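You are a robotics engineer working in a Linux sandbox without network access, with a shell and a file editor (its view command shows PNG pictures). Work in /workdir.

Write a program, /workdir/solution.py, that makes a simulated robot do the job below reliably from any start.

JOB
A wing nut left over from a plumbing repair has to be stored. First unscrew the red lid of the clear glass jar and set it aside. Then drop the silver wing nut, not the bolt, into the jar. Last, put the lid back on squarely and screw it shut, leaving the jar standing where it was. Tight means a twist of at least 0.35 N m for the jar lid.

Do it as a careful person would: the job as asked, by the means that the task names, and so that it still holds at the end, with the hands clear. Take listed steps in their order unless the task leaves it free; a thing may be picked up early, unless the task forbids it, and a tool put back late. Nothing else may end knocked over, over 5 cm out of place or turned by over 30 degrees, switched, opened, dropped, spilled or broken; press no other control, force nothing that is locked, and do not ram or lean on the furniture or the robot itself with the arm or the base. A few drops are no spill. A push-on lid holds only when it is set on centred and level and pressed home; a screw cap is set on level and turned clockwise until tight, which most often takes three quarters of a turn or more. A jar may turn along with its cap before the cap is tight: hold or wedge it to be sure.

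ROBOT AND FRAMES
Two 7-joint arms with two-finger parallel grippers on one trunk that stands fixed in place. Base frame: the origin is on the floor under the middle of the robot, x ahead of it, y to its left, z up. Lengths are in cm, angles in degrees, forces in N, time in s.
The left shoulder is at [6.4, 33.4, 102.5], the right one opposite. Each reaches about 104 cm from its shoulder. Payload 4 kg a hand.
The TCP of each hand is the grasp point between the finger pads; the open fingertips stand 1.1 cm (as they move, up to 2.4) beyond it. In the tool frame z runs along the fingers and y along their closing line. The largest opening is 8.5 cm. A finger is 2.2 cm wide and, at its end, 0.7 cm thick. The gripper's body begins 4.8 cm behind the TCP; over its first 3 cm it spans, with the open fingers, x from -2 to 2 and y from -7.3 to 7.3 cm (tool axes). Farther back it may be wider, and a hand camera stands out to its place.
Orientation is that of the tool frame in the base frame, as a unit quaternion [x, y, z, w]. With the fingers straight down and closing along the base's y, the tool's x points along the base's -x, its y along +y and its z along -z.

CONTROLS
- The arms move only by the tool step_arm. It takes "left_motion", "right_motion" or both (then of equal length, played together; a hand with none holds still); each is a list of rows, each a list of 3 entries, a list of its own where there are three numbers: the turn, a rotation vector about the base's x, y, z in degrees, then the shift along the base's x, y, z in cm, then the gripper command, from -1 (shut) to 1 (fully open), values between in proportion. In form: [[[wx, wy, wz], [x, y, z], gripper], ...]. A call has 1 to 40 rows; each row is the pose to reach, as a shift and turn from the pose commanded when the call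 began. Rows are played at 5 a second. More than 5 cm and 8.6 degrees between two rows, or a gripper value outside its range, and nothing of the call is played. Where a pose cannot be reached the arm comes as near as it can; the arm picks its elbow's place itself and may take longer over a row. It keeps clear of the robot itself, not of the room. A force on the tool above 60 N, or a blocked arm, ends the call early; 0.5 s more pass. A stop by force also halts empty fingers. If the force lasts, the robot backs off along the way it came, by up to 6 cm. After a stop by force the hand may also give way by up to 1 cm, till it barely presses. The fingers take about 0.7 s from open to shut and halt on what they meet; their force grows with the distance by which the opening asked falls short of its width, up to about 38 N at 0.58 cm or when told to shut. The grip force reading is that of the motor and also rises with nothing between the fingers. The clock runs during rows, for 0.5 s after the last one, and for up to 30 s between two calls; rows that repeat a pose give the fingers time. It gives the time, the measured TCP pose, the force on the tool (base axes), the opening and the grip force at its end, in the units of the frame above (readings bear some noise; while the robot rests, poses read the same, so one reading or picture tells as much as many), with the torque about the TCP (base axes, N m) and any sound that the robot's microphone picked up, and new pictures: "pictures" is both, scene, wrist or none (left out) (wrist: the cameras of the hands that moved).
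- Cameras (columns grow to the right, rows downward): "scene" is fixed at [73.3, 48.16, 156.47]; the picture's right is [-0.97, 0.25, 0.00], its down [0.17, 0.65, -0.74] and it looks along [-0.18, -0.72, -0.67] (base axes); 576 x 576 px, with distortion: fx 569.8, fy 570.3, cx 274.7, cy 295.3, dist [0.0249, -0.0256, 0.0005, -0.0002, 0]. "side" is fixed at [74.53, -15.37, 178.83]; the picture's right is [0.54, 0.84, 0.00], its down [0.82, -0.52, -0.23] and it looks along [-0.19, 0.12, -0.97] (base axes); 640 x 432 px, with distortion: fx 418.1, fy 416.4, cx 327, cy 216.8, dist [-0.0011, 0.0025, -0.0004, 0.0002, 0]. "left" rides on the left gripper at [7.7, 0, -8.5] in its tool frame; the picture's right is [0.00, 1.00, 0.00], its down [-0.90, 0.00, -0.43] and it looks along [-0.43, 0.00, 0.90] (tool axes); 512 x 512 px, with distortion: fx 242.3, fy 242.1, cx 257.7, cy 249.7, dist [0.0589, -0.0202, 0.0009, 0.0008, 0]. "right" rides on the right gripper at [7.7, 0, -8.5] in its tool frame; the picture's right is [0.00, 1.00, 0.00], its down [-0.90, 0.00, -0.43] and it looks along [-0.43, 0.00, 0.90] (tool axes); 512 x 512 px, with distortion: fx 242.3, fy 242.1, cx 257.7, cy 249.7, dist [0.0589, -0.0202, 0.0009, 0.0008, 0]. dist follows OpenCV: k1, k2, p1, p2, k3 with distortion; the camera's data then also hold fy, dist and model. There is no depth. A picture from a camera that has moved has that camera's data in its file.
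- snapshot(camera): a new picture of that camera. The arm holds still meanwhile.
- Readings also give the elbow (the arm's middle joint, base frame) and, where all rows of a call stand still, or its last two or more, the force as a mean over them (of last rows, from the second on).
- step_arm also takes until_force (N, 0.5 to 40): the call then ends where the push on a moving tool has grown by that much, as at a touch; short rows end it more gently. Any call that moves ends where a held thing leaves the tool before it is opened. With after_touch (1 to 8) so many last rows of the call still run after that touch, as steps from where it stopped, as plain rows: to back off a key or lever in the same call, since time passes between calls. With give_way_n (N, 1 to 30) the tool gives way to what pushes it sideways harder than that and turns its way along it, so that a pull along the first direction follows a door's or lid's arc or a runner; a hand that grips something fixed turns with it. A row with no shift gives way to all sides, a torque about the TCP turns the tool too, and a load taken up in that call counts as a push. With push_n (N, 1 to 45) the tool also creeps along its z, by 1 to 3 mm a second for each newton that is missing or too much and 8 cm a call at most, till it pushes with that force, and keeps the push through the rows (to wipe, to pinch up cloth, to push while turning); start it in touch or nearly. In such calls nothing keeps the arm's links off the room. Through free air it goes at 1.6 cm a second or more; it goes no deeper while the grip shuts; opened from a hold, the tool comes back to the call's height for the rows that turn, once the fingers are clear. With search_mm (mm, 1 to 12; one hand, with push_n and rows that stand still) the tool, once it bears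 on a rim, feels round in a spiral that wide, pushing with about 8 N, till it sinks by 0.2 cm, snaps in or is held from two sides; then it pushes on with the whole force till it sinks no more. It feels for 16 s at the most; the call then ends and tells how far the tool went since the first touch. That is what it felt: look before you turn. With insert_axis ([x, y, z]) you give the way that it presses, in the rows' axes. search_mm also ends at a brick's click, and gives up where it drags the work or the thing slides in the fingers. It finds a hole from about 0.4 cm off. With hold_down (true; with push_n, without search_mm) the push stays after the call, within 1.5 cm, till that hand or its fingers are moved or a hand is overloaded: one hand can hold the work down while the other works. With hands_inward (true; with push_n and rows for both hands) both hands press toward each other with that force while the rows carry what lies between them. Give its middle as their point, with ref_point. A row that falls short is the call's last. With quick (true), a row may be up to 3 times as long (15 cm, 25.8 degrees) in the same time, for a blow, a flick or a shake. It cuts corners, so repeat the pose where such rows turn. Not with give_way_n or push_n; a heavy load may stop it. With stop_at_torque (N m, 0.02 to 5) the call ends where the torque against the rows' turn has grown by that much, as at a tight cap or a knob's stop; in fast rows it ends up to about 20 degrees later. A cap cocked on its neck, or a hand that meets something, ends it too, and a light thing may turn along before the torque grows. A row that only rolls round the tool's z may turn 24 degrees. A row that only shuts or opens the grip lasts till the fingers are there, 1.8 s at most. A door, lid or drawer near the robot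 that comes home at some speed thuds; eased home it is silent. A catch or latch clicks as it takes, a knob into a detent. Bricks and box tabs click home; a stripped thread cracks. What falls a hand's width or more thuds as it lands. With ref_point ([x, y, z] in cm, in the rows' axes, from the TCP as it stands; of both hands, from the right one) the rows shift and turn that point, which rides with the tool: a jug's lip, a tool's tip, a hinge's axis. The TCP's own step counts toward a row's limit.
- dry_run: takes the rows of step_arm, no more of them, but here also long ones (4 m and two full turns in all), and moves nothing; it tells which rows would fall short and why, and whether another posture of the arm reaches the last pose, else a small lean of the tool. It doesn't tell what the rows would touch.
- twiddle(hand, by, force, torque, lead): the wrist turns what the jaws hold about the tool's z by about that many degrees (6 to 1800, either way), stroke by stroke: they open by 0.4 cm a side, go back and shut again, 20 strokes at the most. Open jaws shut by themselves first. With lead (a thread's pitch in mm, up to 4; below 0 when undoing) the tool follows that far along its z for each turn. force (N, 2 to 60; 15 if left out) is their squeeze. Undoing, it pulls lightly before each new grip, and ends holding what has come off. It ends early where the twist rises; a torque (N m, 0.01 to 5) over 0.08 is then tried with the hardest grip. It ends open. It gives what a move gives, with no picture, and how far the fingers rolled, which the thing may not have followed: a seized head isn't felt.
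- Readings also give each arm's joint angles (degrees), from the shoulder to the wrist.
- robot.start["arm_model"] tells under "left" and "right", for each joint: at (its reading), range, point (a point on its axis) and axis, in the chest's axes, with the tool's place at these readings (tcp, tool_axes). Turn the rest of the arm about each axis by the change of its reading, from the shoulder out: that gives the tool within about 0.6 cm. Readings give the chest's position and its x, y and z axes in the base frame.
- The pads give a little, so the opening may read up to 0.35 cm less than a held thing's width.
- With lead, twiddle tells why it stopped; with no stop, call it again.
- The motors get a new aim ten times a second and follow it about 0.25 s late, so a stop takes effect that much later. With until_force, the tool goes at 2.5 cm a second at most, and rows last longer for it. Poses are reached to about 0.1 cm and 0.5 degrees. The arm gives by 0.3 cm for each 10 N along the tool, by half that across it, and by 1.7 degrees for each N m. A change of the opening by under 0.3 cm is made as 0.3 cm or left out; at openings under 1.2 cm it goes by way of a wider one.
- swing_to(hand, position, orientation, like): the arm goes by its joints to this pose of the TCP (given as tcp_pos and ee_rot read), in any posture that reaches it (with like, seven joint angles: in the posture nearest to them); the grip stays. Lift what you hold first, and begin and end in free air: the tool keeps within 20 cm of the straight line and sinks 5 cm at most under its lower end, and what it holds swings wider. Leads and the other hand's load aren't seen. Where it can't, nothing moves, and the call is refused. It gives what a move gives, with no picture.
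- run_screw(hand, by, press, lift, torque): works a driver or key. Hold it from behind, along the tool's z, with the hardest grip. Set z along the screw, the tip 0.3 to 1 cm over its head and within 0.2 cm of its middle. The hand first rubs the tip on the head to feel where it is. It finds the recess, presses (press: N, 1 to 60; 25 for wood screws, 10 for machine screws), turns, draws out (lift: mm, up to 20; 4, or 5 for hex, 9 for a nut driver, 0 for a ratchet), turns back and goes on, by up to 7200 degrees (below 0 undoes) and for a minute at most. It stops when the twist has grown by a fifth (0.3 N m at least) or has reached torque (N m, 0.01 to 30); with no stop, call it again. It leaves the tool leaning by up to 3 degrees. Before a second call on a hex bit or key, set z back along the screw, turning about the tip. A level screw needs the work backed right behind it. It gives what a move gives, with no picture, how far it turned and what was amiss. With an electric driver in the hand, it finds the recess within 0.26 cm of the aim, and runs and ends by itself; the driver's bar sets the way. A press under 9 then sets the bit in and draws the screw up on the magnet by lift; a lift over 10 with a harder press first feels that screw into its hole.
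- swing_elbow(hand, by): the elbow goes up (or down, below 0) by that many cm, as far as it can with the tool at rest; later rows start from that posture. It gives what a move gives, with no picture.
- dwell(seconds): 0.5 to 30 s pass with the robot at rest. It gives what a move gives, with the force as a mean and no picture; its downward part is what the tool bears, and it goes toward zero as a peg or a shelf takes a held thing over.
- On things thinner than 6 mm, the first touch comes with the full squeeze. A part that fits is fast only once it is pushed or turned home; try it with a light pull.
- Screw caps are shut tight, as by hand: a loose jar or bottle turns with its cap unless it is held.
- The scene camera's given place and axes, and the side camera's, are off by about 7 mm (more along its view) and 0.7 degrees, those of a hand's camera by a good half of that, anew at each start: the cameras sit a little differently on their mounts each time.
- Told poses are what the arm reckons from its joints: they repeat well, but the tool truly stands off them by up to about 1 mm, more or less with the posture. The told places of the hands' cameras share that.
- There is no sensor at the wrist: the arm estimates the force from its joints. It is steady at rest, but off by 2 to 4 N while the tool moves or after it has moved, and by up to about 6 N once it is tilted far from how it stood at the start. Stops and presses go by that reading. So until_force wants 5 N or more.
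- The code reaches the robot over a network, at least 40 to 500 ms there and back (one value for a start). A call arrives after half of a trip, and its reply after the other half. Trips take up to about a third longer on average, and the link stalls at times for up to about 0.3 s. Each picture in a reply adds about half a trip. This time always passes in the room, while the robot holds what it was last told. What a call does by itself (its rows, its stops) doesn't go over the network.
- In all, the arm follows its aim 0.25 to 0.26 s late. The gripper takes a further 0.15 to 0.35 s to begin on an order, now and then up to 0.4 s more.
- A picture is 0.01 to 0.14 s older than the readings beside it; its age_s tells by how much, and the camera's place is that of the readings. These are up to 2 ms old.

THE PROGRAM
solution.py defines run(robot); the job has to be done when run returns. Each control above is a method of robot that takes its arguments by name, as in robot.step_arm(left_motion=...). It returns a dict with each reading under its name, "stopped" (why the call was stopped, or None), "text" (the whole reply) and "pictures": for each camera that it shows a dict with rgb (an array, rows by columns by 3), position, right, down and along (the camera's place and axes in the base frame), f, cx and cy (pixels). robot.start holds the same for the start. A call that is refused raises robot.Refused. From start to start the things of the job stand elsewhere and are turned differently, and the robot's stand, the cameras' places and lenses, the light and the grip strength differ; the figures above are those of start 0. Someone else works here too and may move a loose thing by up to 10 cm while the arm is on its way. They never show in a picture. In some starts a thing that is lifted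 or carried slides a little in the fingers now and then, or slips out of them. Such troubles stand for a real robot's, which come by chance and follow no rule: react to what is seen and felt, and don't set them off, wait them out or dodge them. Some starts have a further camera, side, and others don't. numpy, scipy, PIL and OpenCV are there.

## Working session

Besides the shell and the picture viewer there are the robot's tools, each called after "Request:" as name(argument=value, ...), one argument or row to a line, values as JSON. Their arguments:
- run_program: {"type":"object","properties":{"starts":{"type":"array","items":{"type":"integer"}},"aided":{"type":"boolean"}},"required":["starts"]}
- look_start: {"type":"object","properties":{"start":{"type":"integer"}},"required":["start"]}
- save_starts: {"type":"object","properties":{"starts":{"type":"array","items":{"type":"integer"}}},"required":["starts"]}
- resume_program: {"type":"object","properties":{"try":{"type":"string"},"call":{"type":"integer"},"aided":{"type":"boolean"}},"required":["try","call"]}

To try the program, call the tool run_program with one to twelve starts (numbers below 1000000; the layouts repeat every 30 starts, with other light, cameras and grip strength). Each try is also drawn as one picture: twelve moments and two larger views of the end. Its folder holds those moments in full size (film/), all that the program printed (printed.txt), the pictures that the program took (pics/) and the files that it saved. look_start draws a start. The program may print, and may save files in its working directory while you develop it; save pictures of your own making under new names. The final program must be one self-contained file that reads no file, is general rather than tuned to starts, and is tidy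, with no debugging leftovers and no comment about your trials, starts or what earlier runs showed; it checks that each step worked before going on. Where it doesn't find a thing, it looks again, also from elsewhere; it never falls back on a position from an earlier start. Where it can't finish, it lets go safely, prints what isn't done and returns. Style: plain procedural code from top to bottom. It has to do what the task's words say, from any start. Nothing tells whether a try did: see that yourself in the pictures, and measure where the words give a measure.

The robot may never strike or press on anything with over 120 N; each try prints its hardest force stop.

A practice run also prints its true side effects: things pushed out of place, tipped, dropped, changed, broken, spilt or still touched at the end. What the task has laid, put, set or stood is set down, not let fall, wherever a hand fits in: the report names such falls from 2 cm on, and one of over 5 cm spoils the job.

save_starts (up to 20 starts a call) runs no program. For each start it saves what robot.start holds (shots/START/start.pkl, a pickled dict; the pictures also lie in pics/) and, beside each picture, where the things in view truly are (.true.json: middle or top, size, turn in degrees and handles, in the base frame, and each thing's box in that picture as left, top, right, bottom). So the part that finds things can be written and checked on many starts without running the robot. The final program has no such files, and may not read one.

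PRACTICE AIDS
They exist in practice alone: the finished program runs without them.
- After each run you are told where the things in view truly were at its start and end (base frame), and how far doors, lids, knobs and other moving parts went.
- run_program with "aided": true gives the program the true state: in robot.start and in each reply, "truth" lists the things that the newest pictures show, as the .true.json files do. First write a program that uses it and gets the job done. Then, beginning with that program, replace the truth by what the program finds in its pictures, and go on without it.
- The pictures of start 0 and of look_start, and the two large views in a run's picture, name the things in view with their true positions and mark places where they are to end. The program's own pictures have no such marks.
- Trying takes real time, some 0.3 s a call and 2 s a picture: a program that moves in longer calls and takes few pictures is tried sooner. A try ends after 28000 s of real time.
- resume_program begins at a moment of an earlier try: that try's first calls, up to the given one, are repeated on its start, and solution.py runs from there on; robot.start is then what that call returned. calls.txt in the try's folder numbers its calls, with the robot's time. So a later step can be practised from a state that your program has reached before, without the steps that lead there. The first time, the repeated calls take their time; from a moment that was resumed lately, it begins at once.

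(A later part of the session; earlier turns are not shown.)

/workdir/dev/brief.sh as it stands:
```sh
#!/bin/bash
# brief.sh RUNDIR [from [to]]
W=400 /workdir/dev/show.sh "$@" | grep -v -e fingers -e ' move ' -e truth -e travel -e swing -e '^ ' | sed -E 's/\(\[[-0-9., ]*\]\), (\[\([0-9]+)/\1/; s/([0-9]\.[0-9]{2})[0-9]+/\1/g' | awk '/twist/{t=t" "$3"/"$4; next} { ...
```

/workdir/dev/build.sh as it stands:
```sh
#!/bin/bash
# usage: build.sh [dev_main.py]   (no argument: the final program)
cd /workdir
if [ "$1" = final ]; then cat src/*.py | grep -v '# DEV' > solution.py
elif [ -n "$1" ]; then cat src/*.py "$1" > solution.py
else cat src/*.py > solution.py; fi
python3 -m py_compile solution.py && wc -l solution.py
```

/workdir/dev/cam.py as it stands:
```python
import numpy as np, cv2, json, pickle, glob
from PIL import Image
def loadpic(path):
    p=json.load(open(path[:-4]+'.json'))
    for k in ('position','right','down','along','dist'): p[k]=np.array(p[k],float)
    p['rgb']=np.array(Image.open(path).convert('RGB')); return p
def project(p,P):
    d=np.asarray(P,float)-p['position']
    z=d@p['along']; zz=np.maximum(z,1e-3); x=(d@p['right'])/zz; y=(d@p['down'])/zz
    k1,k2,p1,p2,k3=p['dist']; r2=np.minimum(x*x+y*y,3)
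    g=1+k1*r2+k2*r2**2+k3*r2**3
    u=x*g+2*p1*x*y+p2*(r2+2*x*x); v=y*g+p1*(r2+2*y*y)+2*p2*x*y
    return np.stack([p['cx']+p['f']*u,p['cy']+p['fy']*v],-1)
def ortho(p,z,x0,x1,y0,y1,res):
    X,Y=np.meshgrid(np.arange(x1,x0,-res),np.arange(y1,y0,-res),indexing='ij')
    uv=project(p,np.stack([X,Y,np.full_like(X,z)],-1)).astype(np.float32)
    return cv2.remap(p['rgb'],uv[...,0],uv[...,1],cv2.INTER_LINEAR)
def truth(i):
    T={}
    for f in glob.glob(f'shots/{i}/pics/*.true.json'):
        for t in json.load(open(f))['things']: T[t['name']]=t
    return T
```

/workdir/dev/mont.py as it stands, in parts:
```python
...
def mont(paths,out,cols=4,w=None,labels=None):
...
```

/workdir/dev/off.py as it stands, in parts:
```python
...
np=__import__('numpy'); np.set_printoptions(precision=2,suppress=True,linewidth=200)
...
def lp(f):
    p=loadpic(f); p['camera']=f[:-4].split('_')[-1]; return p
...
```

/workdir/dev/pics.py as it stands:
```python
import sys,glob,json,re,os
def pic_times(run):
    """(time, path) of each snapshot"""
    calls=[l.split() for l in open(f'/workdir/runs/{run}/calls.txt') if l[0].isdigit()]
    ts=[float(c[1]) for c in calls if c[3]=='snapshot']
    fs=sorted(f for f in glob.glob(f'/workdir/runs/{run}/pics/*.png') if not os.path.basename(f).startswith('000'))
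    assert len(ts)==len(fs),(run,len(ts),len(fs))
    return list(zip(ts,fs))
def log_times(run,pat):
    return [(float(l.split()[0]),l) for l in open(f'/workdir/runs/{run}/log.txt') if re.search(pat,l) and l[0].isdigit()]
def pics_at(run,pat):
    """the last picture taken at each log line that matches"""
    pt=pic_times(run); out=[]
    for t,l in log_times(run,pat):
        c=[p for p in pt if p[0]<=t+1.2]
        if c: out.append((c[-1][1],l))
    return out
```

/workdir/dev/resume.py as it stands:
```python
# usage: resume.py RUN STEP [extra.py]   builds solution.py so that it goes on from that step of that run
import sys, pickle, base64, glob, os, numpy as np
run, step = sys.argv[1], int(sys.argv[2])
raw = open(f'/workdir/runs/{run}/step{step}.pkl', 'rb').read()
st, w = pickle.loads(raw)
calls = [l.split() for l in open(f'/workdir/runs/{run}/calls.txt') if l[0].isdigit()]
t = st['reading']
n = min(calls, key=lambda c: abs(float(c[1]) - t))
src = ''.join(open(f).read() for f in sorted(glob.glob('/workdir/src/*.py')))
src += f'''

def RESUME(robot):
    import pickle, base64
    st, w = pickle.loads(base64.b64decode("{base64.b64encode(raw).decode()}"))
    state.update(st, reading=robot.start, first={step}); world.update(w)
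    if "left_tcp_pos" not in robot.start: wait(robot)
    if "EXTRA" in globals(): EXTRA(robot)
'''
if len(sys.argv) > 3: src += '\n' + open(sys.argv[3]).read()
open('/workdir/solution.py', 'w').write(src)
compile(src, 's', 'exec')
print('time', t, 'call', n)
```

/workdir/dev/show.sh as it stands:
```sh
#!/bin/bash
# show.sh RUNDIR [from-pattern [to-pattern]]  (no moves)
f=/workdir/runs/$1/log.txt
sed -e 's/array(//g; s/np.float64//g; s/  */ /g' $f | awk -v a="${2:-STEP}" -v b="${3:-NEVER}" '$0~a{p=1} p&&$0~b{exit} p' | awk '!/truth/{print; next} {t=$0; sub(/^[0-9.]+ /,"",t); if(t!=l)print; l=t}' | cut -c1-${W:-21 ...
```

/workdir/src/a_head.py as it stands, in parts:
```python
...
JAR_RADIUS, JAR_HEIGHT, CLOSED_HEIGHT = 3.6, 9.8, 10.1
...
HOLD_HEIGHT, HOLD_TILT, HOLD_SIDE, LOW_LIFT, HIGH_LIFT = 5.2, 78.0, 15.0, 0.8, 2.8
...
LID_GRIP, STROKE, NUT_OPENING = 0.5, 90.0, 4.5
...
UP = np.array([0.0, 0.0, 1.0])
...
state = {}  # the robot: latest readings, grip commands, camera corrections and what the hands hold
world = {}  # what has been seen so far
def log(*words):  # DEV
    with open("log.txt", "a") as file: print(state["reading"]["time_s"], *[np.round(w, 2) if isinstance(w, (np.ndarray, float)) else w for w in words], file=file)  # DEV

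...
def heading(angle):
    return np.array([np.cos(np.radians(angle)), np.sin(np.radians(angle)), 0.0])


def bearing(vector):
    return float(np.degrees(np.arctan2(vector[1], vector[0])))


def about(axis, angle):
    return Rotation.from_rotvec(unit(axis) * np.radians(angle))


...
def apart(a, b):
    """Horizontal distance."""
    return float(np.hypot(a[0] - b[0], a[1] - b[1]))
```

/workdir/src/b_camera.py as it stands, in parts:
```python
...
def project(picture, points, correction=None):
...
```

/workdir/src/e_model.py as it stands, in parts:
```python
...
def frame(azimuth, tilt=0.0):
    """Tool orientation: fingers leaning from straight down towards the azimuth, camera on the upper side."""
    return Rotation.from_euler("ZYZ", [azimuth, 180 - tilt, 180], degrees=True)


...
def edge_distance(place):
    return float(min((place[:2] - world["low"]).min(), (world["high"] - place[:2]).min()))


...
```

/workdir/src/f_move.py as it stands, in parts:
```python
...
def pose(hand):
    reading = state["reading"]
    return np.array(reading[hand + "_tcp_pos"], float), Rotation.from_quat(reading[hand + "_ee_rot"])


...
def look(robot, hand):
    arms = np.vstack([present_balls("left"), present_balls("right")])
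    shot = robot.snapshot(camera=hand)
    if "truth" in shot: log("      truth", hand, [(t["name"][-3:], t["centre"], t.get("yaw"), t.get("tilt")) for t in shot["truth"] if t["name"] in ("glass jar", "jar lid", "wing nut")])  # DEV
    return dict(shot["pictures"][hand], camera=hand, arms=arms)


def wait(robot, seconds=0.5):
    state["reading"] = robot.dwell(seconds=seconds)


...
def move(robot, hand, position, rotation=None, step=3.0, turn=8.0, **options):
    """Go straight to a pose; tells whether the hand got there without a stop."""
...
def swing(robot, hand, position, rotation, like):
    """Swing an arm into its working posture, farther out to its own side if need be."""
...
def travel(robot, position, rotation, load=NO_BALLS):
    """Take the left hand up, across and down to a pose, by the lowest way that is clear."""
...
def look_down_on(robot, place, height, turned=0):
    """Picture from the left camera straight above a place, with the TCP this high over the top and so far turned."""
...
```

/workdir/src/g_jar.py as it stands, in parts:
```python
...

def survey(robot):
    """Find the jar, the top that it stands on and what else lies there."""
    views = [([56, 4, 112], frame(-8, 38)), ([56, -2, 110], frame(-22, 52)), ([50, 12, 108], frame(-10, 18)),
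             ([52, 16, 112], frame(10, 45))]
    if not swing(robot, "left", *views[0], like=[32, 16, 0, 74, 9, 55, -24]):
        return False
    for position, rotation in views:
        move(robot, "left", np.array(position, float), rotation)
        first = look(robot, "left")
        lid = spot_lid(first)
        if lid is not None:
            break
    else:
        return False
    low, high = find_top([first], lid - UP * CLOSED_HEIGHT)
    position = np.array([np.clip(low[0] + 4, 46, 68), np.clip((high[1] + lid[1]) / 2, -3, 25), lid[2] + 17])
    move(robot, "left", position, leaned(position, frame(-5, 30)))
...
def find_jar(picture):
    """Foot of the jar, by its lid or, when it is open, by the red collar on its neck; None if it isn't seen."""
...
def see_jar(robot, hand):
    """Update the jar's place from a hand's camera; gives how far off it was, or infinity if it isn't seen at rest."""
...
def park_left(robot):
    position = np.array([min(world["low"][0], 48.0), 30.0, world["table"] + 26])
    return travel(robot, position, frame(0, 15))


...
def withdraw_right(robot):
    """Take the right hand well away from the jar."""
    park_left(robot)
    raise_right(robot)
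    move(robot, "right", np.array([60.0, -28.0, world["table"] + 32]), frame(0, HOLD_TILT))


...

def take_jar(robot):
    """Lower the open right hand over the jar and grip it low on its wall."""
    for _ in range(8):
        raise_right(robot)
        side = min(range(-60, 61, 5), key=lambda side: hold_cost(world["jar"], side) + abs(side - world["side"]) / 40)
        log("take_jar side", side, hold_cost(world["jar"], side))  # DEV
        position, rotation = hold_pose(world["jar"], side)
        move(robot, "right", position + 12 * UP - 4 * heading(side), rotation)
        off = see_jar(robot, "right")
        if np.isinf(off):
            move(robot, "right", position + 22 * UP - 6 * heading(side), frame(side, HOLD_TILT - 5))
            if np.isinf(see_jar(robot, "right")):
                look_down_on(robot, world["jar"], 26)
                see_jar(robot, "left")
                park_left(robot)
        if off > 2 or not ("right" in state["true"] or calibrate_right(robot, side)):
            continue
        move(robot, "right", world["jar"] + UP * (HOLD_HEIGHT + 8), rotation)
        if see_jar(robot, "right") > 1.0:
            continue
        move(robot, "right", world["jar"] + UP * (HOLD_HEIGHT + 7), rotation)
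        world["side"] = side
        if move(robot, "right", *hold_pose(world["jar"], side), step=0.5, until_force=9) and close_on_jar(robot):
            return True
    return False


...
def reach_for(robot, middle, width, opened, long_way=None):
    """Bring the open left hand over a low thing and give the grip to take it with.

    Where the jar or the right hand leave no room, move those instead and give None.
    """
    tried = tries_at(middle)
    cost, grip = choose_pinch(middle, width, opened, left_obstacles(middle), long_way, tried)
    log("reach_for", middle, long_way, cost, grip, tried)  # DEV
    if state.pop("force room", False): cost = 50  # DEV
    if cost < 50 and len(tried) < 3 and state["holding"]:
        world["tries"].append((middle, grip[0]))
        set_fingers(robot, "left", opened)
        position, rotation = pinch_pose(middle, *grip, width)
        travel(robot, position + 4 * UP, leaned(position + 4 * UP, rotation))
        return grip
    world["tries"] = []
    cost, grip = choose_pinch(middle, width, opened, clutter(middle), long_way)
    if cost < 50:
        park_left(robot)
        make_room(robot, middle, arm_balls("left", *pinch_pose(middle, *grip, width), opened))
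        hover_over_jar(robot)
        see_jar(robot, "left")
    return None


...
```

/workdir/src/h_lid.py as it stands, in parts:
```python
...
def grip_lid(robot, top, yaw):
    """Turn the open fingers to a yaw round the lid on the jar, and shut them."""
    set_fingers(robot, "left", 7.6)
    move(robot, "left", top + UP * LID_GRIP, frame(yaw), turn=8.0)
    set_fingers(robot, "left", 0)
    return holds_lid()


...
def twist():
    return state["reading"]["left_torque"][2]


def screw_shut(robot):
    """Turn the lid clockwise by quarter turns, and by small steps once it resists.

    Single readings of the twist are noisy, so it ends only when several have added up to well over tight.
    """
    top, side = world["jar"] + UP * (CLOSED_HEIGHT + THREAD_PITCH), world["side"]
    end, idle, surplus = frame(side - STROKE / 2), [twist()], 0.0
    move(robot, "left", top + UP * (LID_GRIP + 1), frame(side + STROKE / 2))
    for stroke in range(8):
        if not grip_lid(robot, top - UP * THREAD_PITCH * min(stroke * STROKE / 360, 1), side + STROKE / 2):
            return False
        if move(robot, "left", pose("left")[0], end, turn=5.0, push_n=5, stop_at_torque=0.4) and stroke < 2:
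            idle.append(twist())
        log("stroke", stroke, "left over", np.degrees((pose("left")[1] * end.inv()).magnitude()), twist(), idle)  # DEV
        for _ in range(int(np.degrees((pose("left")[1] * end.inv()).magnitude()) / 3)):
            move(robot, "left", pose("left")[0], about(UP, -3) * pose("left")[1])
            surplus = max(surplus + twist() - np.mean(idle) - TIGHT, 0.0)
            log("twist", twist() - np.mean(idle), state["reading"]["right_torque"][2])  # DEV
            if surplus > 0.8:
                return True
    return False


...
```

```bash
cd /workdir; grep -h -e "lid contact" -e "lid search" runs/01[4-8]*/log.txt | cut -c1-70 | paste -sd' ' | sed 's/[0-9.]* lid contact/\n/g' | cut -c1-100; cat > dev/x_break.py <<'E'
def EXTRA(robot):
    top, side = world["jar"] + UP * CLOSED_HEIGHT, world["side"]
    move(robot, "left", top + UP * (LID_GRIP + 2), frame(side - STROKE / 2))
    grip_lid(robot, top, side - STROKE / 2)
    out = []
    for k in range(24):
        wait(robot, 0.5)
        out.append((round(bearing(pose("left")[1].apply([1, 0, 0])), 1), twist(), state["reading"]["right_torque"][2]))
        move(robot, "left", pose("left")[0], about(UP, 1.5 if k < 14 else 4) * pose("left")[1])
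    print(out)
    state["first"] = 9
E
python3 dev/resume.py 018_start9 6 dev/x_break.py
```

```text
 [-0.06 -0.05 -0.01] 
 [0.   0.04 0.6 ] 261.5 lid search [-0.05 -0.05 -0.21] stopped in row 10 (left hand): it 
 [-0.02 -0.04 -0.06] 
 [-0.01  0.03  0.83] 242.8 lid search [-0.12 -0.02 -0.08] stopped in row 10 (left hand): it 
 [ 0.02 -0.05  0.68] 234.3 lid search [ 0.01 -0.14  0.09] stopped in row 10 (left hand): it 
 [0.02 0.03 0.69] 221.8 lid search [-0.02 -0.17 -0.2 ] stopped in row 10 (left hand): it 
 [-0.08 -0.   -0.16] 
 [ 0.03 -0.04  0.88] 193.7 lid search [-0.04 -0.07 -0.02] stopped in row 10 (left hand): it 
 [-0.02  0.    0.68] 256.3 lid search [-0.21 -0.08 -0.16] stopped in row 10 (left hand): it 
 [0.02 0.   0.72] 223.3 lid search [-0.22 -0.06 -0.15] stopped in row 10 (left hand): it 
 [-0.02 -0.01 -0.15] 
 [0.04 0.01 0.77] 234.9 lid search [-0.07 -0.1  -0.15] stopped in row 10 (left hand): it 
 [ 0.01 -0.01  0.75] 227.3 lid search [-0.15 -0.22 -0.09] stopped in row 10 (left hand): it 
 [0.07 0.05 0.78] 287.0 lid search [-0.13 -0.07 -0.08] stopped in row 10 (left hand): it 
 [0.06 0.01 0.8 ] 279.7 lid search [-0.22 -0.28 -0.04] stopped in row 10 (left hand): it 
 [ 0.01 -0.04  0.85] 290.2 lid search [-0.08 -0.07 -0.04] stopped in row 10 (left hand): it 
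 [ 0.03 -0.02  0.73] 279.6 lid search [-0.21 -0.1  -0.16] stopped in row 10 (left hand): it 
 60 [-0.05  0.04  0.03] 
 60 [-0.03 -0.02  0.87] 273.1 lid search [-0.36 -0.01  0.04] None 
 60 [0.04 0.01 0.78] 270.5 lid search [-0.11  0.01 -0.13] stopped in row 10 (left hand): it 
 60 [ 0.04 -0.04  0.77] 226.5 lid search [-0.11 -0.02 -0.15] stopped in row 10 (left hand): it 
 60 [-0.02  0.03 -0.03]
time 374.9 call ['195', '374.9', 's', 'step_arm']
```

```bash
cd /workdir; cat > /tmp/a.py <<'E'
import glob,re,numpy as np
np.set_printoptions(precision=2,suppress=True)
A=[];B=[];C=[]
num=r'-?\d+\.?\d*(?:e-?\d+)?'
for f in sorted(glob.glob('runs/01[3-6]*/log.txt')):
    L=open(f).read().replace('np.float64','').split('\n'); tr=None; ph=False; row={}
    for l in L:
        if 'STEP screw' in l: ph=True
        if 'truth' in l:
            tr={m[0]:np.array(eval(m[1])) for m in re.findall(r"\('(\w+)', (\[[^\]]*\])",l)}
        if 'calibrate left' in l and 'None' not in l and 'lid' in tr: row['cal']=np.array(re.findall(num,l.split('left')[1])[:2],float)-tr['lid'][:2]
        if ph and 'see_jar left' in l and 'jar' in tr: row['jar']=np.array(re.findall(num,l.split('left')[1])[:2],float)-tr['jar'][:2]
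        if ph and 'held_lid (' in l and 'lid' in tr: row['lid']=np.array(re.findall(num,l.split('held_lid')[1])[:3],float)-tr['lid']-[0,0,.75]
        if 'lid search' in l: row['s']=np.array(re.findall(num,l.split('search')[1])[:2],float)
    if 'lid' in row and 'jar' in row:
        print(f[5:16],row); A.append(row['jar']);B.append(row['lid']); C.append(row.get('cal',row['jar']))
print(np.mean(C,0),np.std(C,0)); print(np.mean(A,0),np.std(A,0),np.mean(B,0),np.std(B,0))
E
python3 /tmp/a.py | sed 's/array//g'
```

```text
013_start0/ {'cal': ([ 0.07, -0.04]), 'jar': ([ 0.09, -0.07]), 'lid': ([-0.04, -0.13, -0.09])}
014_start1/ {'cal': ([0.02, 0.17]), 'jar': ([0.05, 0.2 ]), 'lid': ([ 0.06, -0.02, -0.14])}
014_start2/ {'cal': ([-0.12, -0.02]), 'jar': ([-0.12, -0.04]), 'lid': ([-0.12, -0.17, -0.07]), 's': ([-0.05, -0.05])}
014_start3/ {'cal': ([-0.22, -0.12]), 'jar': ([-0.19, -0.13]), 'lid': ([-0.21, -0.19,  0.04])}
015_start10 {'cal': ([-0.06,  0.15]), 'jar': ([-0.11,  0.15]), 'lid': ([-0.22,  0.09, -0.09]), 's': ([-0.12, -0.02])}
015_start11 {'cal': ([0.01, 0.16]), 'jar': ([0.07, 0.16]), 'lid': ([-0.11,  0.06, -0.1 ]), 's': ([ 0.01, -0.14])}
015_start4/ {'cal': ([0.08, 0.01]), 'jar': ([0.11, 0.  ]), 'lid': ([-0.04, -0.14, -0.12]), 's': ([-0.02, -0.17])}
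015_start5/ {'cal': ([-0.13, -0.08]), 'jar': ([-0.09,  0.04]), 'lid': ([-0.14, -0.19, -0.17])}
015_start6/ {'cal': ([-0.06,  0.1 ]), 'jar': ([-0.03,  0.09]), 'lid': ([-0.19,  0.01, -0.03]), 's': ([-0.04, -0.07])}
015_start7/ {'cal': ([-0.09,  0.05]), 'jar': ([-0.06,  0.03]), 'lid': ([-0.13, -0.06, -0.06]), 's': ([-0.21, -0.08])}
015_start8/ {'cal': ([-0.01, -0.06]), 'jar': ([ 0.03, -0.04]), 'lid': ([-0.15, -0.19, -0.11]), 's': ([-0.22, -0.06])}
016_start12 {'cal': ([0.02, 0.07]), 'jar': ([0.04, 0.04]), 'lid': ([-0.04, -0.04, -0.17])}
016_start13 {'cal': ([-0.14, -0.02]), 'jar': ([-0.11,  0.  ]), 'lid': ([-0.16, -0.06, -0.08]), 's': ([-0.07, -0.1 ])}
016_start14 {'cal': ([ 0.04, -0.07]), 'jar': ([ 0.07, -0.07]), 'lid': ([-0.01, -0.2 , -0.11]), 's': ([-0.15, -0.22])}
016_start16 {'cal': ([0.1 , 0.08]), 'jar': ([0.1 , 0.11]), 'lid': ([-0.02, -0.04, -0.11]), 's': ([-0.13, -0.07])}
016_start17 {'cal': ([0.07, 0.13]), 'jar': ([0.09, 0.16]), 'lid': ([ 0.02, -0.11, -0.15]), 's': ([-0.22, -0.28])}
016_start18 {'cal': ([-0.02, -0.15]), 'jar': ([ 0.01, -0.15]), 'lid': ([-0.06, -0.25,  0.  ]), 's': ([-0.08, -0.07])}
016_start19 {'cal': ([-0.16,  0.11]), 'jar': ([-0.12,  0.12]), 'lid': ([-0.2 ,  0.04, -0.16]), 's': ([-0.21, -0.1 ])}
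[-0.03  0.03] [0.09 0.1 ]
[-0.01  0.03] [0.09 0.1 ] [-0.1  -0.09 -0.1 ] [0.08 0.1  0.06]
```

Request:
resume_program(
  try="018_start9",
  call=195,
)

```text
start 9: the program ran to its end; ended at 446 s after 52 calls; force stops 0; side effects: parts jar was pushed out of place; parts jar is still touched; parts jar/cap is still touched; picture: runs/019_start9/film.png
truly, at the start (base frame, cm): glass jar middle [78.8, -12.6, 84.9], turned 2.0 degrees; wing nut middle [86.5, 0.4, 81.0], turned 162.0 degrees; parts jar top [78.8, -12.6, 80.4], turned 2.0 degrees
truly, at the end (base frame, cm): glass jar middle [63.4, -0.5, 84.9], turned -1.0 degrees; wing nut middle [62.2, -1.0, 81.4], turned -164.0 degrees; parts jar top [63.4, -0.5, 80.4], turned -1.0 degrees; jar lid middle [63.4, -0.5, 89.5], turned 176.0 degrees; bolt middle [81.8, 14.0, 80.9], turned -90.0 degrees; hand brush middle [73.7, -30.0, 83.9], turned -5.0 degrees; left low cupboard door middle [54.6, 6.4, 44.1], turned to 0.0 degrees (shut 0.0, open 108.0)
truly, parts that move: left low cupboard door turns from 0 (shut) to 108 (open) degrees: 0 at the start, 0 to 0 on the way, 0 at the end
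[(-30.0, 0.24, 0.55), (-29.2, -0.34, 0.79), (-28.2, -0.54, 0.89), (-26.8, -0.55, 0.86), (-25.4, -0.49, 0.84), (-23.5, -0.41, 0.8), (-21.9, -0.42, 0.79), (-20.5, -0.35, 0.71), (-18.8, -0.21, 0.58), (-17.4, -0.2, 0.53), (-15.6, -0.17, 0.64), (-14.0, -0.18, 0.71), (-12.5, -0.09, 0.72), (-10.9, -0.08, 0.53), (-9.5, -0.1, 0.57), (-5.5, 0.01, 0.47), (-1.1, -0.01, 0.43), (2.9, -0.06, 0.43), (6.7, -0.1, 0.38), (10.7, -0.07, 0.42), (14.7, -0.06, 0.44), (18.6, -0.1, 0.44), (22.8, -0.01, 0.39), (26.7, -0.03, 0.41)]
Done: the nut is in the jar, and the jar is shut and in its place.
```

```bash
cd /workdir; grep -n "LID_RADIUS," src_v1/a_head.py; sed -i 's/if surplus > 0.8:/if surplus > 1.1:/' src/h_lid.py; cat > dev/m_force.py <<'E'


def HOOK(robot, index):
    global choose_work_spot
    rng = np.random.default_rng(int(abs(robot.start["left_tcp_pos"][0]) * 100))
    if index == 1:
        while True:
            p = world["jar"] + rng.uniform(7, 10) * heading(rng.uniform(0, 360))
            if edge_distance(p) > 4: break
        log("fake jar", p - world["jar"]); world["jar"] = p
    if index == 4:
        state["force hidden"] = True
        plain = choose_work_spot
        def choose_work_spot(foot, azimuth, target, keep_clear):
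            return plain(foot, azimuth, target, np.vstack([keep_clear, [[*(foot + UP * 4 + 2 * heading(azimuth)), -1.5]]])) or plain(foot, azimuth, target, keep_clear)
    if index == 5:
        state["force room"] = True
        world["lid"] = world["lid"] + 9 * heading(rng.uniform(0, 360))
E
bash dev/build.sh dev/m_force.py
```

```text
15:LID_RADIUS, LID_HEIGHT, THREAD_PITCH = 3.05, 1.5, 0.3
1457 solution.py
```

Request:
run_program(
  starts=[31,33,36,40,42,46],
  aided=true,
)

```text
start 31: the program ran to its end; ended at 97 s after 89 calls; force stops 0; side effects: none; picture: runs/020_start31/film.png
truly, at the start (base frame, cm): glass jar middle [86.1, -18.0, 84.9], turned 78.0 degrees; wing nut middle [78.4, 5.5, 81.0], turned -133.0 degrees; parts jar top [86.1, -18.0, 80.4], turned 78.0 degrees; bolt middle [72.4, 9.0, 80.9], turned -90.0 degrees
truly, at the end (base frame, cm): glass jar middle [86.1, -18.0, 84.9], turned 78.0 degrees; wing nut middle [78.4, 5.5, 81.0], turned -133.0 degrees; parts jar top [86.1, -18.0, 80.4], turned 78.0 degrees; jar lid middle [86.1, -18.0, 89.4], turned 78.0 degrees; hand brush middle [78.7, -35.0, 83.9], turned -5.0 degrees; bolt middle [72.4, 9.0, 80.9], turned -90.0 degrees
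Not done: take hold of the jar; unscrew the lid; set the lid aside; drop the nut into the jar; screw the lid back on; stand the jar where it was

start 33: the program ran to its end; ended at 459 s after 281 calls; force stops 0; side effects: none; picture: runs/020_start33/film.png
truly, at the start (base frame, cm): glass jar middle [79.0, -3.9, 84.9], turned -143.0 degrees; wing nut middle [56.1, 6.0, 81.0], turned 41.0 degrees; parts jar top [79.0, -3.9, 80.4], turned -143.0 degrees; bolt middle [59.7, 24.0, 80.9], turned -90.0 degrees
truly, at the end (base frame, cm): glass jar middle [79.4, -3.6, 84.9], turned -141.0 degrees; wing nut middle [79.5, -3.7, 81.4], turned 6.0 degrees; parts jar top [79.4, -3.6, 80.4], turned -141.0 degrees; jar lid middle [79.4, -3.6, 89.4], turned -24.0 degrees; hand brush middle [68.7, -20.0, 83.9], turned -5.0 degrees; bolt middle [59.7, 24.0, 80.9], turned -90.0 degrees
truly, parts that move: right low cupboard door turns from 0 (shut) to 108 (open) degrees: 0 at the start, 0 to 0 on the way, 0 at the end; left low cupboard door turns from 0 (shut) to 108 (open) degrees: 0 at the start, 0 to 0 on the way, 0 at the end
Done: the nut is in the jar, and the jar is shut and in its place.

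start 36: the program ran to its end; ended at 429 s after 295 calls; force stops 0; side effects: none; picture: runs/020_start36/film.png
truly, at the start (base frame, cm): glass jar middle [68.7, 6.1, 84.9], turned 170.0 degrees; wing nut middle [83.0, 20.9, 81.0], turned -116.0 degrees; parts jar top [68.7, 6.1, 80.4], turned 170.0 degrees; jar lid middle [68.7, 6.1, 89.4], turned 170.0 degrees
truly, at the end (base frame, cm): glass jar middle [69.0, 6.0, 84.9], turned 170.0 degrees; wing nut middle [68.9, 4.8, 80.9], turned -168.0 degrees; parts jar top [69.0, 6.0, 80.4], turned 170.0 degrees; jar lid middle [69.0, 6.0, 89.4], turned -90.0 degrees; bolt middle [87.9, 19.0, 80.9], turned -90.0 degrees; hand brush middle [73.7, -25.0, 83.9], turned -5.0 degrees
truly, parts that move: tube light switch rocker turns from -7 (shut) to 7 (open) degrees: 7 at the start, 7 to 7 on the way, 7 at the end; left low cupboard door turns from 0 (shut) to 108 (open) degrees: 0 at the start, 0 to 0 on the way, 0 at the end
Done: the nut is in the jar, and the jar is shut and in its place.

start 40: the program ran to its end; ended at 484 s after 295 calls; force stops 0; side effects: none; picture: runs/020_start40/film.png
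truly, at the start (base frame, cm): glass jar middle [69.6, -13.9, 84.9], turned 51.0 degrees; wing nut middle [87.0, 0.5, 81.0], turned -14.0 degrees; parts jar top [69.6, -13.9, 80.4], turned 51.0 degrees; jar lid middle [69.6, -13.9, 89.4], turned 51.0 degrees
truly, at the end (base frame, cm): glass jar middle [69.8, -13.9, 84.9], turned 44.0 degrees; wing nut middle [69.3, -14.9, 81.4], turned 55.0 degrees; parts jar top [69.8, -13.9, 80.4], turned 44.0 degrees; jar lid middle [69.8, -13.9, 89.4], turned 86.0 degrees; hand brush middle [78.7, -35.0, 83.9], turned -5.0 degrees; bolt middle [80.0, 13.8, 80.9], turned -90.0 degrees
truly, parts that move: left low cupboard door turns from 0 (shut) to 108 (open) degrees: 0 at the start, 0 to 0 on the way, 0 at the end
Done: the nut is in the jar, and the jar is shut and in its place.

start 42: the program ran to its end; ended at 459 s after 286 calls; force stops 0; side effects: none; picture: runs/020_start42/film.png
truly, at the start (base frame, cm): glass jar middle [57.3, -5.2, 84.9], turned 85.0 degrees; wing nut middle [70.7, 10.1, 81.0], turned -75.0 degrees; parts jar top [57.3, -5.2, 80.4], turned 85.0 degrees; jar lid middle [57.3, -5.2, 89.4], turned 85.0 degrees; hand brush middle [58.7, -20.0, 83.9], turned -5.0 degrees
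truly, at the end (base frame, cm): glass jar middle [57.6, -5.3, 84.9], turned 83.0 degrees; wing nut middle [56.2, -5.3, 81.5], turned 51.0 degrees; parts jar top [57.6, -5.3, 80.4], turned 83.0 degrees; jar lid middle [57.6, -5.3, 89.4], turned -162.0 degrees; hand brush middle [58.7, -20.0, 83.9], turned -5.0 degrees
truly, parts that move: left low cupboard door turns from 0 (shut) to 108 (open) degrees: 0 at the start, 0 to 0 on the way, 0 at the end
Done: the nut is in the jar, and the jar is shut and in its place.

start 46: the program ran to its end; ended at 474 s after 302 calls; force stops 0; side effects: none; picture: runs/020_start46/film.png
truly, at the start (base frame, cm): glass jar middle [84.2, -5.9, 84.9], turned 50.0 degrees; wing nut middle [74.9, 6.5, 81.0], turned -49.0 degrees; parts jar top [84.2, -5.9, 80.4], turned 50.0 degrees
truly, at the end (base frame, cm): glass jar middle [84.5, -6.0, 84.9], turned 46.0 degrees; wing nut middle [84.1, -7.7, 80.9], turned -15.0 degrees; parts jar top [84.5, -6.0, 80.4], turned 46.0 degrees; jar lid middle [84.5, -6.0, 89.4], turned -173.0 degrees; hand brush middle [73.7, -30.0, 83.9], turned -5.0 degrees; bolt middle [92.5, 14.0, 80.9], turned -90.0 degrees
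truly, parts that move: left low cupboard door turns from 0 (shut) to 108 (open) degrees: 0 at the start, 0 to 0 on the way, 0 at the end
Done: the nut is in the jar, and the jar is shut and in its place.
```

```bash
cd /workdir; bash dev/brief.sh 020_start31 | cut -c1-150 | head -50; W=170 bash dev/brief.sh 020_start46 "fake" | grep -v -e stroke -e twist | cut -c1-170
```

```text
0.0 STEP find the jar and the nut
13.2 survey jar [ 86.13 -17.98 80.07] top [ 58.63 -47.73] [100.63 18.27] parts [([78.3, 5.8]), 0.5), ([72.3, 6.1]), 0.11)]
13.2 STEP take hold of the jar
13.2 fake jar [ 5.62 -8.05 0. ]
28.7 take_jar side -35 0.56
31.7 see_jar right None [(38, 38), (38, 38)])
33.6 see_jar right None [(38, 38), (38, 38)])
33.6 see_jar left None [(38, 38), (38, 38)])
38.6 take_jar side -35 0.56
40.3 see_jar right None [(38, 38), (38, 38)])
42.2 see_jar right None [(38, 38), (38, 38)])
42.2 see_jar left None [(38, 38), (38, 38)])
47.1 take_jar side -35 0.56
48.8 see_jar right None [(38, 38), (38, 38)])
50.7 see_jar right None [(38, 38), (38, 38)])
50.7 see_jar left None [(38, 38), (38, 38)])
55.6 take_jar side -35 0.56
57.3 see_jar right None [(38, 38), (38, 38)])
59.2 see_jar right None [(38, 38), (38, 38)])
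59.2 see_jar left None [(38, 38), (38, 38)])
64.1 take_jar side -35 0.56
65.8 see_jar right None [(38, 38), (38, 38)])
67.6 see_jar right None [(38, 38), (38, 38)])
67.6 see_jar left None [(38, 38), (38, 38)])
72.6 take_jar side -35 0.56
74.2 see_jar right None [(38, 38), (38, 38)])
76.2 see_jar right None [(38, 38), (38, 38)])
76.2 see_jar left None [(38, 38), (38, 38)])
81.1 take_jar side -35 0.56
82.8 see_jar right None [(38, 38), (38, 38)])
84.7 see_jar right None [(38, 38), (38, 38)])
84.7 see_jar left None [(38, 38), (38, 38)])
89.6 take_jar side -35 0.56
91.3 see_jar right None [(38, 38), (38, 38)])
93.2 see_jar right None [(38, 38), (38, 38)])
93.2 see_jar left None [(38, 38), (38, 38)])
12.4 fake jar [3.11 7.43 0. ]
27.0 take_jar side 15 0.0
29.9 see_jar right None [(38, 38), (38, 38)])
32.5 see_jar right None [(38, 38), (38, 38)])
39.4 see_jar left [84.26 -5.59 81.09] [(72, 72)])
47.4 take_jar side 15 0.0
50.7 see_jar right [84.97 -5.94 81.09] [(72, 72)])
58.8 calibrate right [84.29 -5.94 90.17] ([-0.68, 0. , -1.02, -0. , -0. , -0.1 , -0.14, 0.23, -0.54,
62.1 see_jar right [84.28 -5.96 80.07] [(51, 51)])
66.8 close_on_jar [84.2 -5.98 80.07] [84.31 -5.92 85.38] [(46, 46)])
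70.2 work spot ([63.11, -2.19, 80.06]), 15) 1.92
70.2 bring_jar [63.11 -2.2 80.07] 15 -0.0 ([78.92, -5.03, 80.06]), 15.0, 0.8)
80.9 close_on_jar [63.22 -2.32 80.07] [63.15 -2.24 85.22] [(46, 46)])
84.1 STEP unscrew the lid
90.2 see_jar left [63.56 -2.09 80.07] [(72, 72)])
103.9 feel_lid False 90.2
110.2 calibrate left [63.24 -2.28 90.2 ] ([-0.32, -0.19, 0. , -0. , 0. , 0.11, 0.16, 0.06, 0.62,
153.9 STEP set the lid aside
153.9 lid spot 0.42 ([62.51, 14.40, 80.10]), 0)
166.7 see_lid [62.43 14.44 81.59] [(63, 72)])
166.7 STEP drop the nut into the jar
176.6 find_nut [74.81 6.7 81.99] ([74.86, 6.55, 81.00]), (132.0)) (1.44, 0.46) () [([75., 6.]), 1.23), ([92., 14.]), 0.37)]
178.7 find_nut [61.51 12.4 80.1 ] ([74.97, 6.21, 81.00]), 136.04) (0.39, 0.06) (4.31, (3.89), False) [([75., 6.]), 0.69), ([92., 14.]), 0.37)]
181.1 find_nut [77.51 12.4 80.1 ] ([74.91, 6.65, 81.00]), (129.0)) (1.09, 0.27) (4.31, (3.89), False) [([75., 6.]), 0.93), ([92., 14.]), 0.22), ([63., 20.]), -0.07)]
186.6 find_nut [61.51 -6.6 80.1 ] None (1.09, 0.27) (4.31, (3.89), False) [([75., 6.]), 0.7), ([92., 14.]), 0.22), ([63., 20.]), -0.07)]
191.0 find_nut [77.51 -6.6 80.1 ] None (0.0, 0.59) (0.0, 0, False) [([75., 6.]), 0.7), ([92., 14.]), 0.22), ([63., 20.]), -0.07)]
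193.4 find_nut [ 61.51 -22.6 80.1 ] None (0.24, -0.03) (13.03, (10.15), True) [([75., 6.]), 0.7), ([ 55., -11.]), 0.27), ([92., 14.]), 0.22), ([63., 20.]), -0.07)]
198.0 find_nut [ 55.47 -10.8 81. ] None (0.21, -0.16) (0.17, (0.44), True) [([75., 6.]), 0.7), ([ 55., -11.]), 0.27), ([92., 14.]), 0.22), ([63., 20.]), -0.07)]
203.7 find_nut [ 77.51 -22.6 80.1 ] None (0.21, -0.16) (0.17, (0.44), True) [([75., 6.]), 0.7), ([ 55., -11.]), 0.27), ([92., 14.]), 0.22), ([63., 20.]), -0.07)]
223.1 find_nut [74.81 6.7 81.99] ([74.86, 6.55, 81.00]), (132.0)) (1.36, 0.47) (0.17, (0.44), True) [([63., 22.]), 1.28), ([75., 6.]), 1.26), ([66., 22.]), 1.0), ([92., 1
223.1 reach_for [74.86 6.55 81. ] 132.0 0.44 ((-31.41), 10) []
230.9 take_jar side 15 0.0
235.1 see_jar right [63.29 -2.41 80.1 ] [(72, 72)])
238.1 see_jar right [63.3 -2.43 80.09] [(52, 54)])
243.0 close_on_jar [63.15 -2.5 80.08] [63.32 -2.53 85.34] [(72, 72)])
246.2 work spot ([61.51, 4.20, 80.10]), 15) 2.24
246.2 bring_jar [61.51 4.2 80.1 ] 15 -0.0 ([62.74, -0.82 , 80.10]), 15.0, 0.8)
255.6 close_on_jar [61.61 4.16 80.08] [61.55 4.23 85.21] [(72, 72)])
264.8 see_jar left [61.88 4.22 80.1 ] [(72, 72)])
277.5 find_nut [74.86 6.55 81. ] ([74.91, 6.55, 81.00]), (132.0)) (1.36, 0.44) (0.17, (0.44), True) [([63., 22.]), 1.28), ([76., 6.]), 1.21), ([66., 22.]), 1.0), ([92., 1
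277.5 reach_for [74.91 6.55 81. ] 132.0 0.44 ((-31.39), 10) []
282.2 hover True
288.5 pinched 1.4
293.2 over the jar 1.4
308.2 nut_in_jar 0.22 0.1
308.2 STEP screw the lid back on
315.2 see_jar left [61.91 4.21 80.1 ] [(72, 72)])
320.1 locate_lid [57.1 21.69 81.59] [62.66 14.5 81.6 ] [(72, 72)])
320.1 reach_for [62.66 14.5 81.6 ] None 0.39 ((51.43), 0) []
323.1 work spot ([61.51, -2.19, 80.10]), 15) 1.74
323.1 bring_jar [61.51 -2.2 80.1 ] 15 0.0 ([61.71, 1.00, 80.10]), 15.05, 0.8)
330.5 close_on_jar [61.61 -2.28 80.08] [61.52 -2.19 85.39] [(72, 72)])
339.8 see_jar left [61.91 -2.17 80.1 ] [(72, 72)])
344.4 locate_lid [62.66 14.5 81.6 ] [62.67 14.48 81.6 ] [(72, 72)])
344.4 reach_for [62.67 14.48 81.6 ] None 0.21 ((-48.58), 0) []
350.7 see_lid [62.43 14.6 81.59] [(64, 72)])
363.9 held_lid ([61.96, -1.97, 93.13]), [0.00, 0.02, 0.99])) [(40, 40)])
368.6 lid contact 60 [-0.07 0.01 -0.01]
383.2 feel_lid False 90.49
448.0 feel_lid False 90.21
448.0 STEP stand the jar where it was
452.7 bring_jar [84.2 -5.98 80.07] 15 0.0 ([73.05, -4.07, 80.10]), 14.88, 0.8)
463.8 close_on_jar [84.43 -5.97 80.1 ] [84.24 -5.92 85.32] [(46, 46)])
473.6 see_jar right [84.65 -5.97 80.1 ] [(72, 72)])
```

```bash
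cd /workdir; cat dev/mont.py; ls runs/020_start31/pics | head -20; python3 - <<'E'
import sys; sys.path.insert(0,'dev')
from mont import mont; from pics import *
import cv2
fs=[f for t,f in pic_times('020_start31')][2:5]+[f for t,f in pic_times('020_start46')][2:4]+[pics_at('020_start46','^223.1 find_nut')[0][0]]
print(fs)
mont([cv2.imread(f)[...,::-1].copy() for f in fs],'/tmp/m.png',3,420,[f[-22:] for f in fs])
E
```

```text
import sys
from PIL import Image, ImageDraw
def mont(paths,out,cols=4,w=None,labels=None):
    ims=[Image.open(p).convert('RGB') if isinstance(p,str) else Image.fromarray(p) for p in paths]
    if w: ims=[i.resize((w,int(i.height*w/i.width)),Image.LANCZOS) for i in ims]
    W=max(i.width for i in ims);H=max(i.height for i in ims)
    rows=(len(ims)+cols-1)//cols
    M=Image.new('RGB',(W*cols,H*rows))
    for k,i in enumerate(ims):
        M.paste(i,((k%cols)*W,(k//cols)*H))
        l=labels[k] if labels else (paths[k] if isinstance(paths[k],str) else str(k))
        ImageDraw.Draw(M).text(((k%cols)*W+3,(k//cols)*H+3),l[-45:],fill=(0,255,255))
    M.save(out)
if __name__=='__main__':
    mont(sys.argv[4:],sys.argv[1],int(sys.argv[2]),int(sys.argv[3]) or None)
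000_left.json
000_left.png
000_right.json
000_right.png
000_scene.json
000_scene.png
000_side.json
000_side.png
004_left.json
004_left.png
006_left.json
006_left.png
015_right.json
015_right.png
018_right.json
018_right.png
019_left.json
019_left.png
020_left.json
020_left.png
['/workdir/runs/020_start31/pics/015_right.png', '/workdir/runs/020_start31/pics/018_right.png', '/workdir/runs/020_start31/pics/019_left.png', '/workdir/runs/020_start46/pics/015_right.png', '/workdir/runs/020_start46/pics/018_right.png', '/workdir/runs/020_start46/pics/167_left.png']
```

View /tmp/m.png

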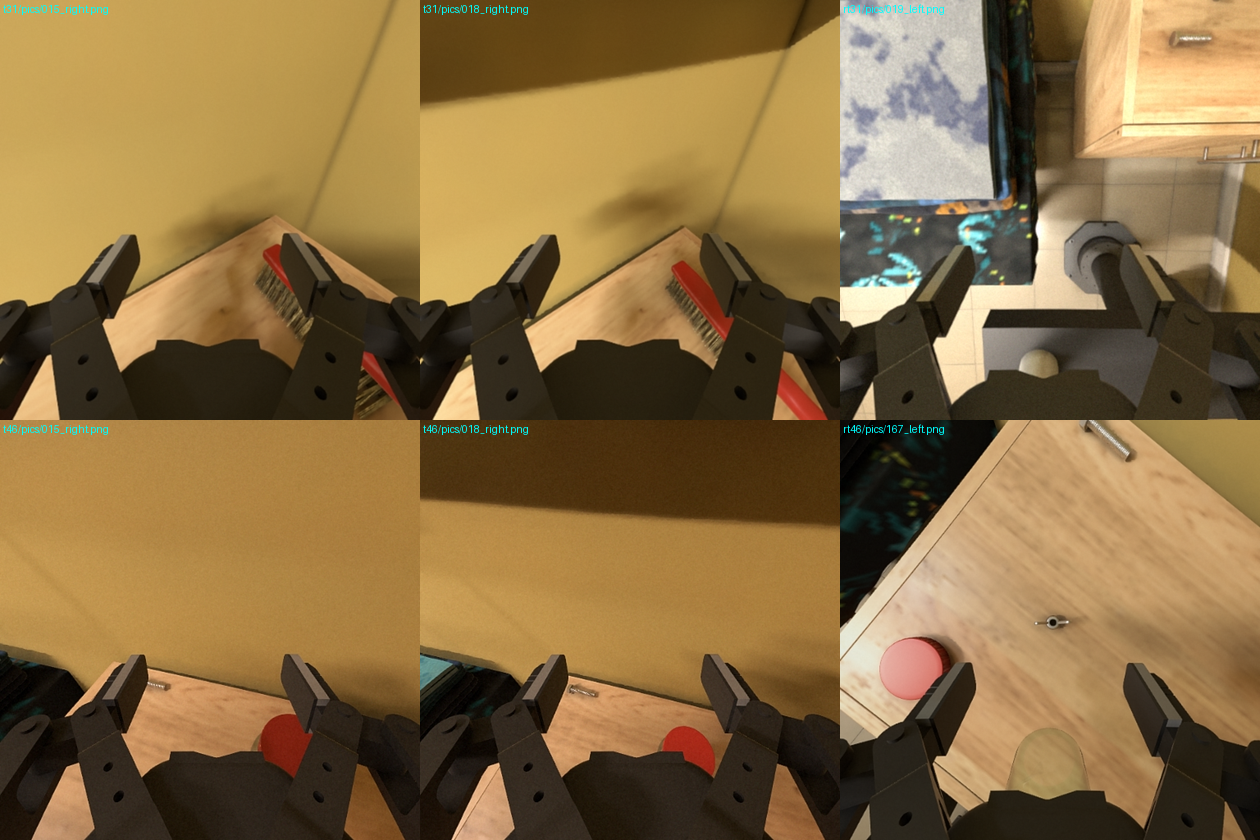

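```bash
cd /workdir; cat > dev/ed.py <<'E'
def edit(p, *pairs):
    s=open(p).read()
    for a,b in pairs:
        assert s.count(a)==1,(p,a,s.count(a))
        s=s.replace(a,b)
    open(p,'w').write(s)
def span(p,a,b,new):
    s=open(p).read(); i=s.index(a); j=s.index(b,i) if b else len(s)
    open(p,'w').write(s[:i]+new+s[j:])
E
python3 - <<'E'
exec(open('dev/ed.py').read())
edit('src/g_jar.py',
('''def survey(robot):
    """Find the jar, the top that it stands on and what else lies there."""
    views = [([56, 4, 112], frame(-8, 38)), ([56, -2, 110], frame(-22, 52)), ([50, 12, 108], frame(-10, 18)),
             ([52, 16, 112], frame(10, 45))]
    if not swing(robot, "left", *views[0], like=[32, 16, 0, 74, 9, 55, -24]):
        return False
    for position, rotation in views:
        move(robot, "left", np.array(position, float), rotation)
''','''def overviews():
    """Poses of the left hand from which its camera takes in all that the arms can reach in front."""
    views = [(56, 4, 112, -8, 38), (56, -2, 110, -22, 52), (50, 12, 108, -10, 18), (52, 16, 112, 10, 45)]
    return [(np.array(view[:3], float), frame(*view[3:])) for view in views]


def survey(robot):
    """Find the jar, the top that it stands on and what else lies there."""
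    if not swing(robot, "left", *overviews()[0], like=[32, 16, 0, 74, 9, 55, -24]):
        return False
    for view in overviews():
        move(robot, "left", *view)
'''),
('''def take_jar(robot):
    """Lower the open right hand over the jar and grip it low on its wall."""
    for _ in range(8):
''','''def seek_jar(robot):
    """Look for the jar with the left camera, from above its last place and then all over the top."""
    withdraw_right(robot)
    foot = find_jar(look_down_on(robot, world["jar"], 26))
    for view in overviews():
        if foot is None:
            travel(robot, *view)
            foot = find_jar(look(robot, "left"))
    log("seek_jar", foot)  # DEV
    if foot is not None:
        world["jar"] = np.r_[foot[:2], world["table"]]
    park_left(robot)


def take_jar(robot):
    """Lower the open right hand over the jar and grip it low on its wall."""
    for extra_height in (0, 0, 3, 6) * 2:
'''),
('''        move(robot, "right", position + 12 * UP - 4 * heading(side), rotation)
''','''        move(robot, "right", position + (12 + extra_height) * UP - 4 * heading(side), rotation)
'''),
('''            move(robot, "right", position + 22 * UP - 6 * heading(side), frame(side, HOLD_TILT - 5))
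            if np.isinf(see_jar(robot, "right")):
                look_down_on(robot, world["jar"], 26)
                see_jar(robot, "left")
                park_left(robot)
''','''            seek_jar(robot)
'''),
('''        see_jar(robot, "left")
    return None
''','''        see_jar(robot, "left")
    else:
        world["parts"] = [part for part in world["parts"] if apart(part["middle"], middle) > 9]
    return None
'''),
('''    Where the jar or the right hand leave no room, move those instead and give None.
''','''    Where the jar or the right hand leaves no room, move those instead and give None. Where small parts seem to
    leave none, do without them in the next try: the fingers come down gently enough to stop on one.
'''))
E
bash dev/build.sh dev/m_force.py; for i in 33 36 40 42; do echo == $i; bash dev/brief.sh 020_start$i "fake" | grep -e fake -e None -e nut_in -e contact -e search -e "work spot" -e twist | grep -v find_nut | cut -c1-120; done
```

```text
1474 solution.py
== 33
13.4 fake jar [-2.07 -7.03 0. ]
30.8 see_jar right None [(72, 72), (38, 38)])
61.1 work spot ([58.27, -8.70, 79.78]), 0) 2.65
234.6 work spot ([ 56.67, -10.30, 80.07 ]), -30) 3.93
296.6 nut_in_jar 0.38 0.07
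306.2 reach_for [67.26 1.37 81.57] None 0.0 ((-27.75), 0) []
310.9 work spot ([56.67, 12.09, 80.07 ]), 30) 2.44
337.1 reach_for [67.26 1.4 81.57] None 0.0 ((-27.73), 0) []
361.6 lid contact 75 [-0.04 -0.05 -0.08]
   twist 0.42/-0.15 0.49/-0.23 0.6/-0.26 0.66/-0.35 0.69/-0.39
== 36
13.4 fake jar [5.77 5.53 0. ]
29.4 see_jar right None [(72, 72), (72, 72)])
30.9 see_jar right None [(72, 72), (72, 72)])
62.8 work spot ([68.57, 6.03, 80.02]), 15) 0.79
221.6 work spot ([61.94, 8.96, 80.11]), 15) 1.37
278.3 nut_in_jar 0.19 0.1
289.3 reach_for [71.12 20.98 81.61] None 0.0 ((-10.86), 0) []
292.2 work spot ([68.34, 7.36, 80.11]), 15) 2.98
312.6 reach_for [71.14 21. 81.61] None 0.0 ((-10.84), 0) []
333.5 lid contact 60 [-0.03 -0.01 0.02]
   twist 0.53/-0.68 0.51/-0.54 0.61/-0.53 0.68/-0.55
   twist 0.37/-0.26 0.59/-0.49
== 40
13.1 fake jar [-0.04 7.68 0. ]
31.1 see_jar right None [(72, 72), (72, 72)])
62.2 work spot ([66.66, 10.23, 79.96]), 0) 3.91
250.2 work spot ([66.66, 7.03, 80.09 ]), 15) 3.58
310.3 nut_in_jar 0.41 0.09
324.0 reach_for [66.13 -3.58 81.59] None 1.16 ((-61.76), 5) []
328.3 work spot ([65.06, 11.83, 80.09 ]), 15) 3.11
350.5 reach_for [66.04 -3.54 81.59] None 0.17 ((-31.77), 5) []
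376.2 lid contact 60 [-0.03 -0.03 -0.09]
   twist 0.27/-0.16 0.34/-0.23 0.35/-0.29 0.45/-0.35 0.51/-0.45 0.61/-0.49
   twist 0.06/-0.39 0.55/-0.67 0.81/-0.91 0.77/-0.96
== 42
13.1 fake jar [-4.74 -6.86 0. ]
30.9 see_jar right None [(72, 72), (72, 72)])
58.5 work spot ([57.05, -5.18, 79.98]), 5) 0.77
211.6 work spot ([62.98, -2.00 , 80.05 ]), 15) 2.45
276.7 nut_in_jar 0.16 0.1
289.0 reach_for [57.83 11.51 81.55] None 0.11 ((-43.05), 0) []
292.3 work spot ([59.78, -6.80 , 80.05 ]), 0) 2.04
315.8 reach_for [57.79 11.45 81.55] None 0.0 ((-23.12), 0) []
337.8 lid contact 45 [-0.01 -0.01 0.86]
355.8 lid search [-0.39 -0. 0.04] None
   twist 0.32/-0.68 0.39/-0.63 0.37/-0.67 0.58/-0.75 0.61/-0.82 0.62/-0.9 0.62/-0.89
   twist 0.25/-0.72 0.89/-1.41
```

```bash
cd /workdir; cat > /tmp/a.py <<'E'
exec(open('dev/off.py').read())
from pics import *
ims=[];lab=[]
for r in ['020_start36','020_start42','020_start46','020_start40']:
    pt=pic_times(r); t=log_times(r,'nut_in_jar')[-1][0]
    after=[f for tt,f in pt if tt<=t+1.2][-1]; pa=lp(after)
    before=[f for tt,f in pt if tt<t-5 and np.linalg.norm(np.array(lp(f)['position'])-pa['position'])<.5][-1]
    for f in (before,after):
        p=lp(f); c=project(p,np.array([*p['position'][:2],81.]))
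        x,y=c.astype(int); ims.append(np.ascontiguousarray(p['rgb'][y-70:y+70,x-70:x+70])); lab.append(f[-25:])
mont(ims,'/tmp/m.png',4,300,lab)
E
python3 /tmp/a.py
```

```text
(no output)
```

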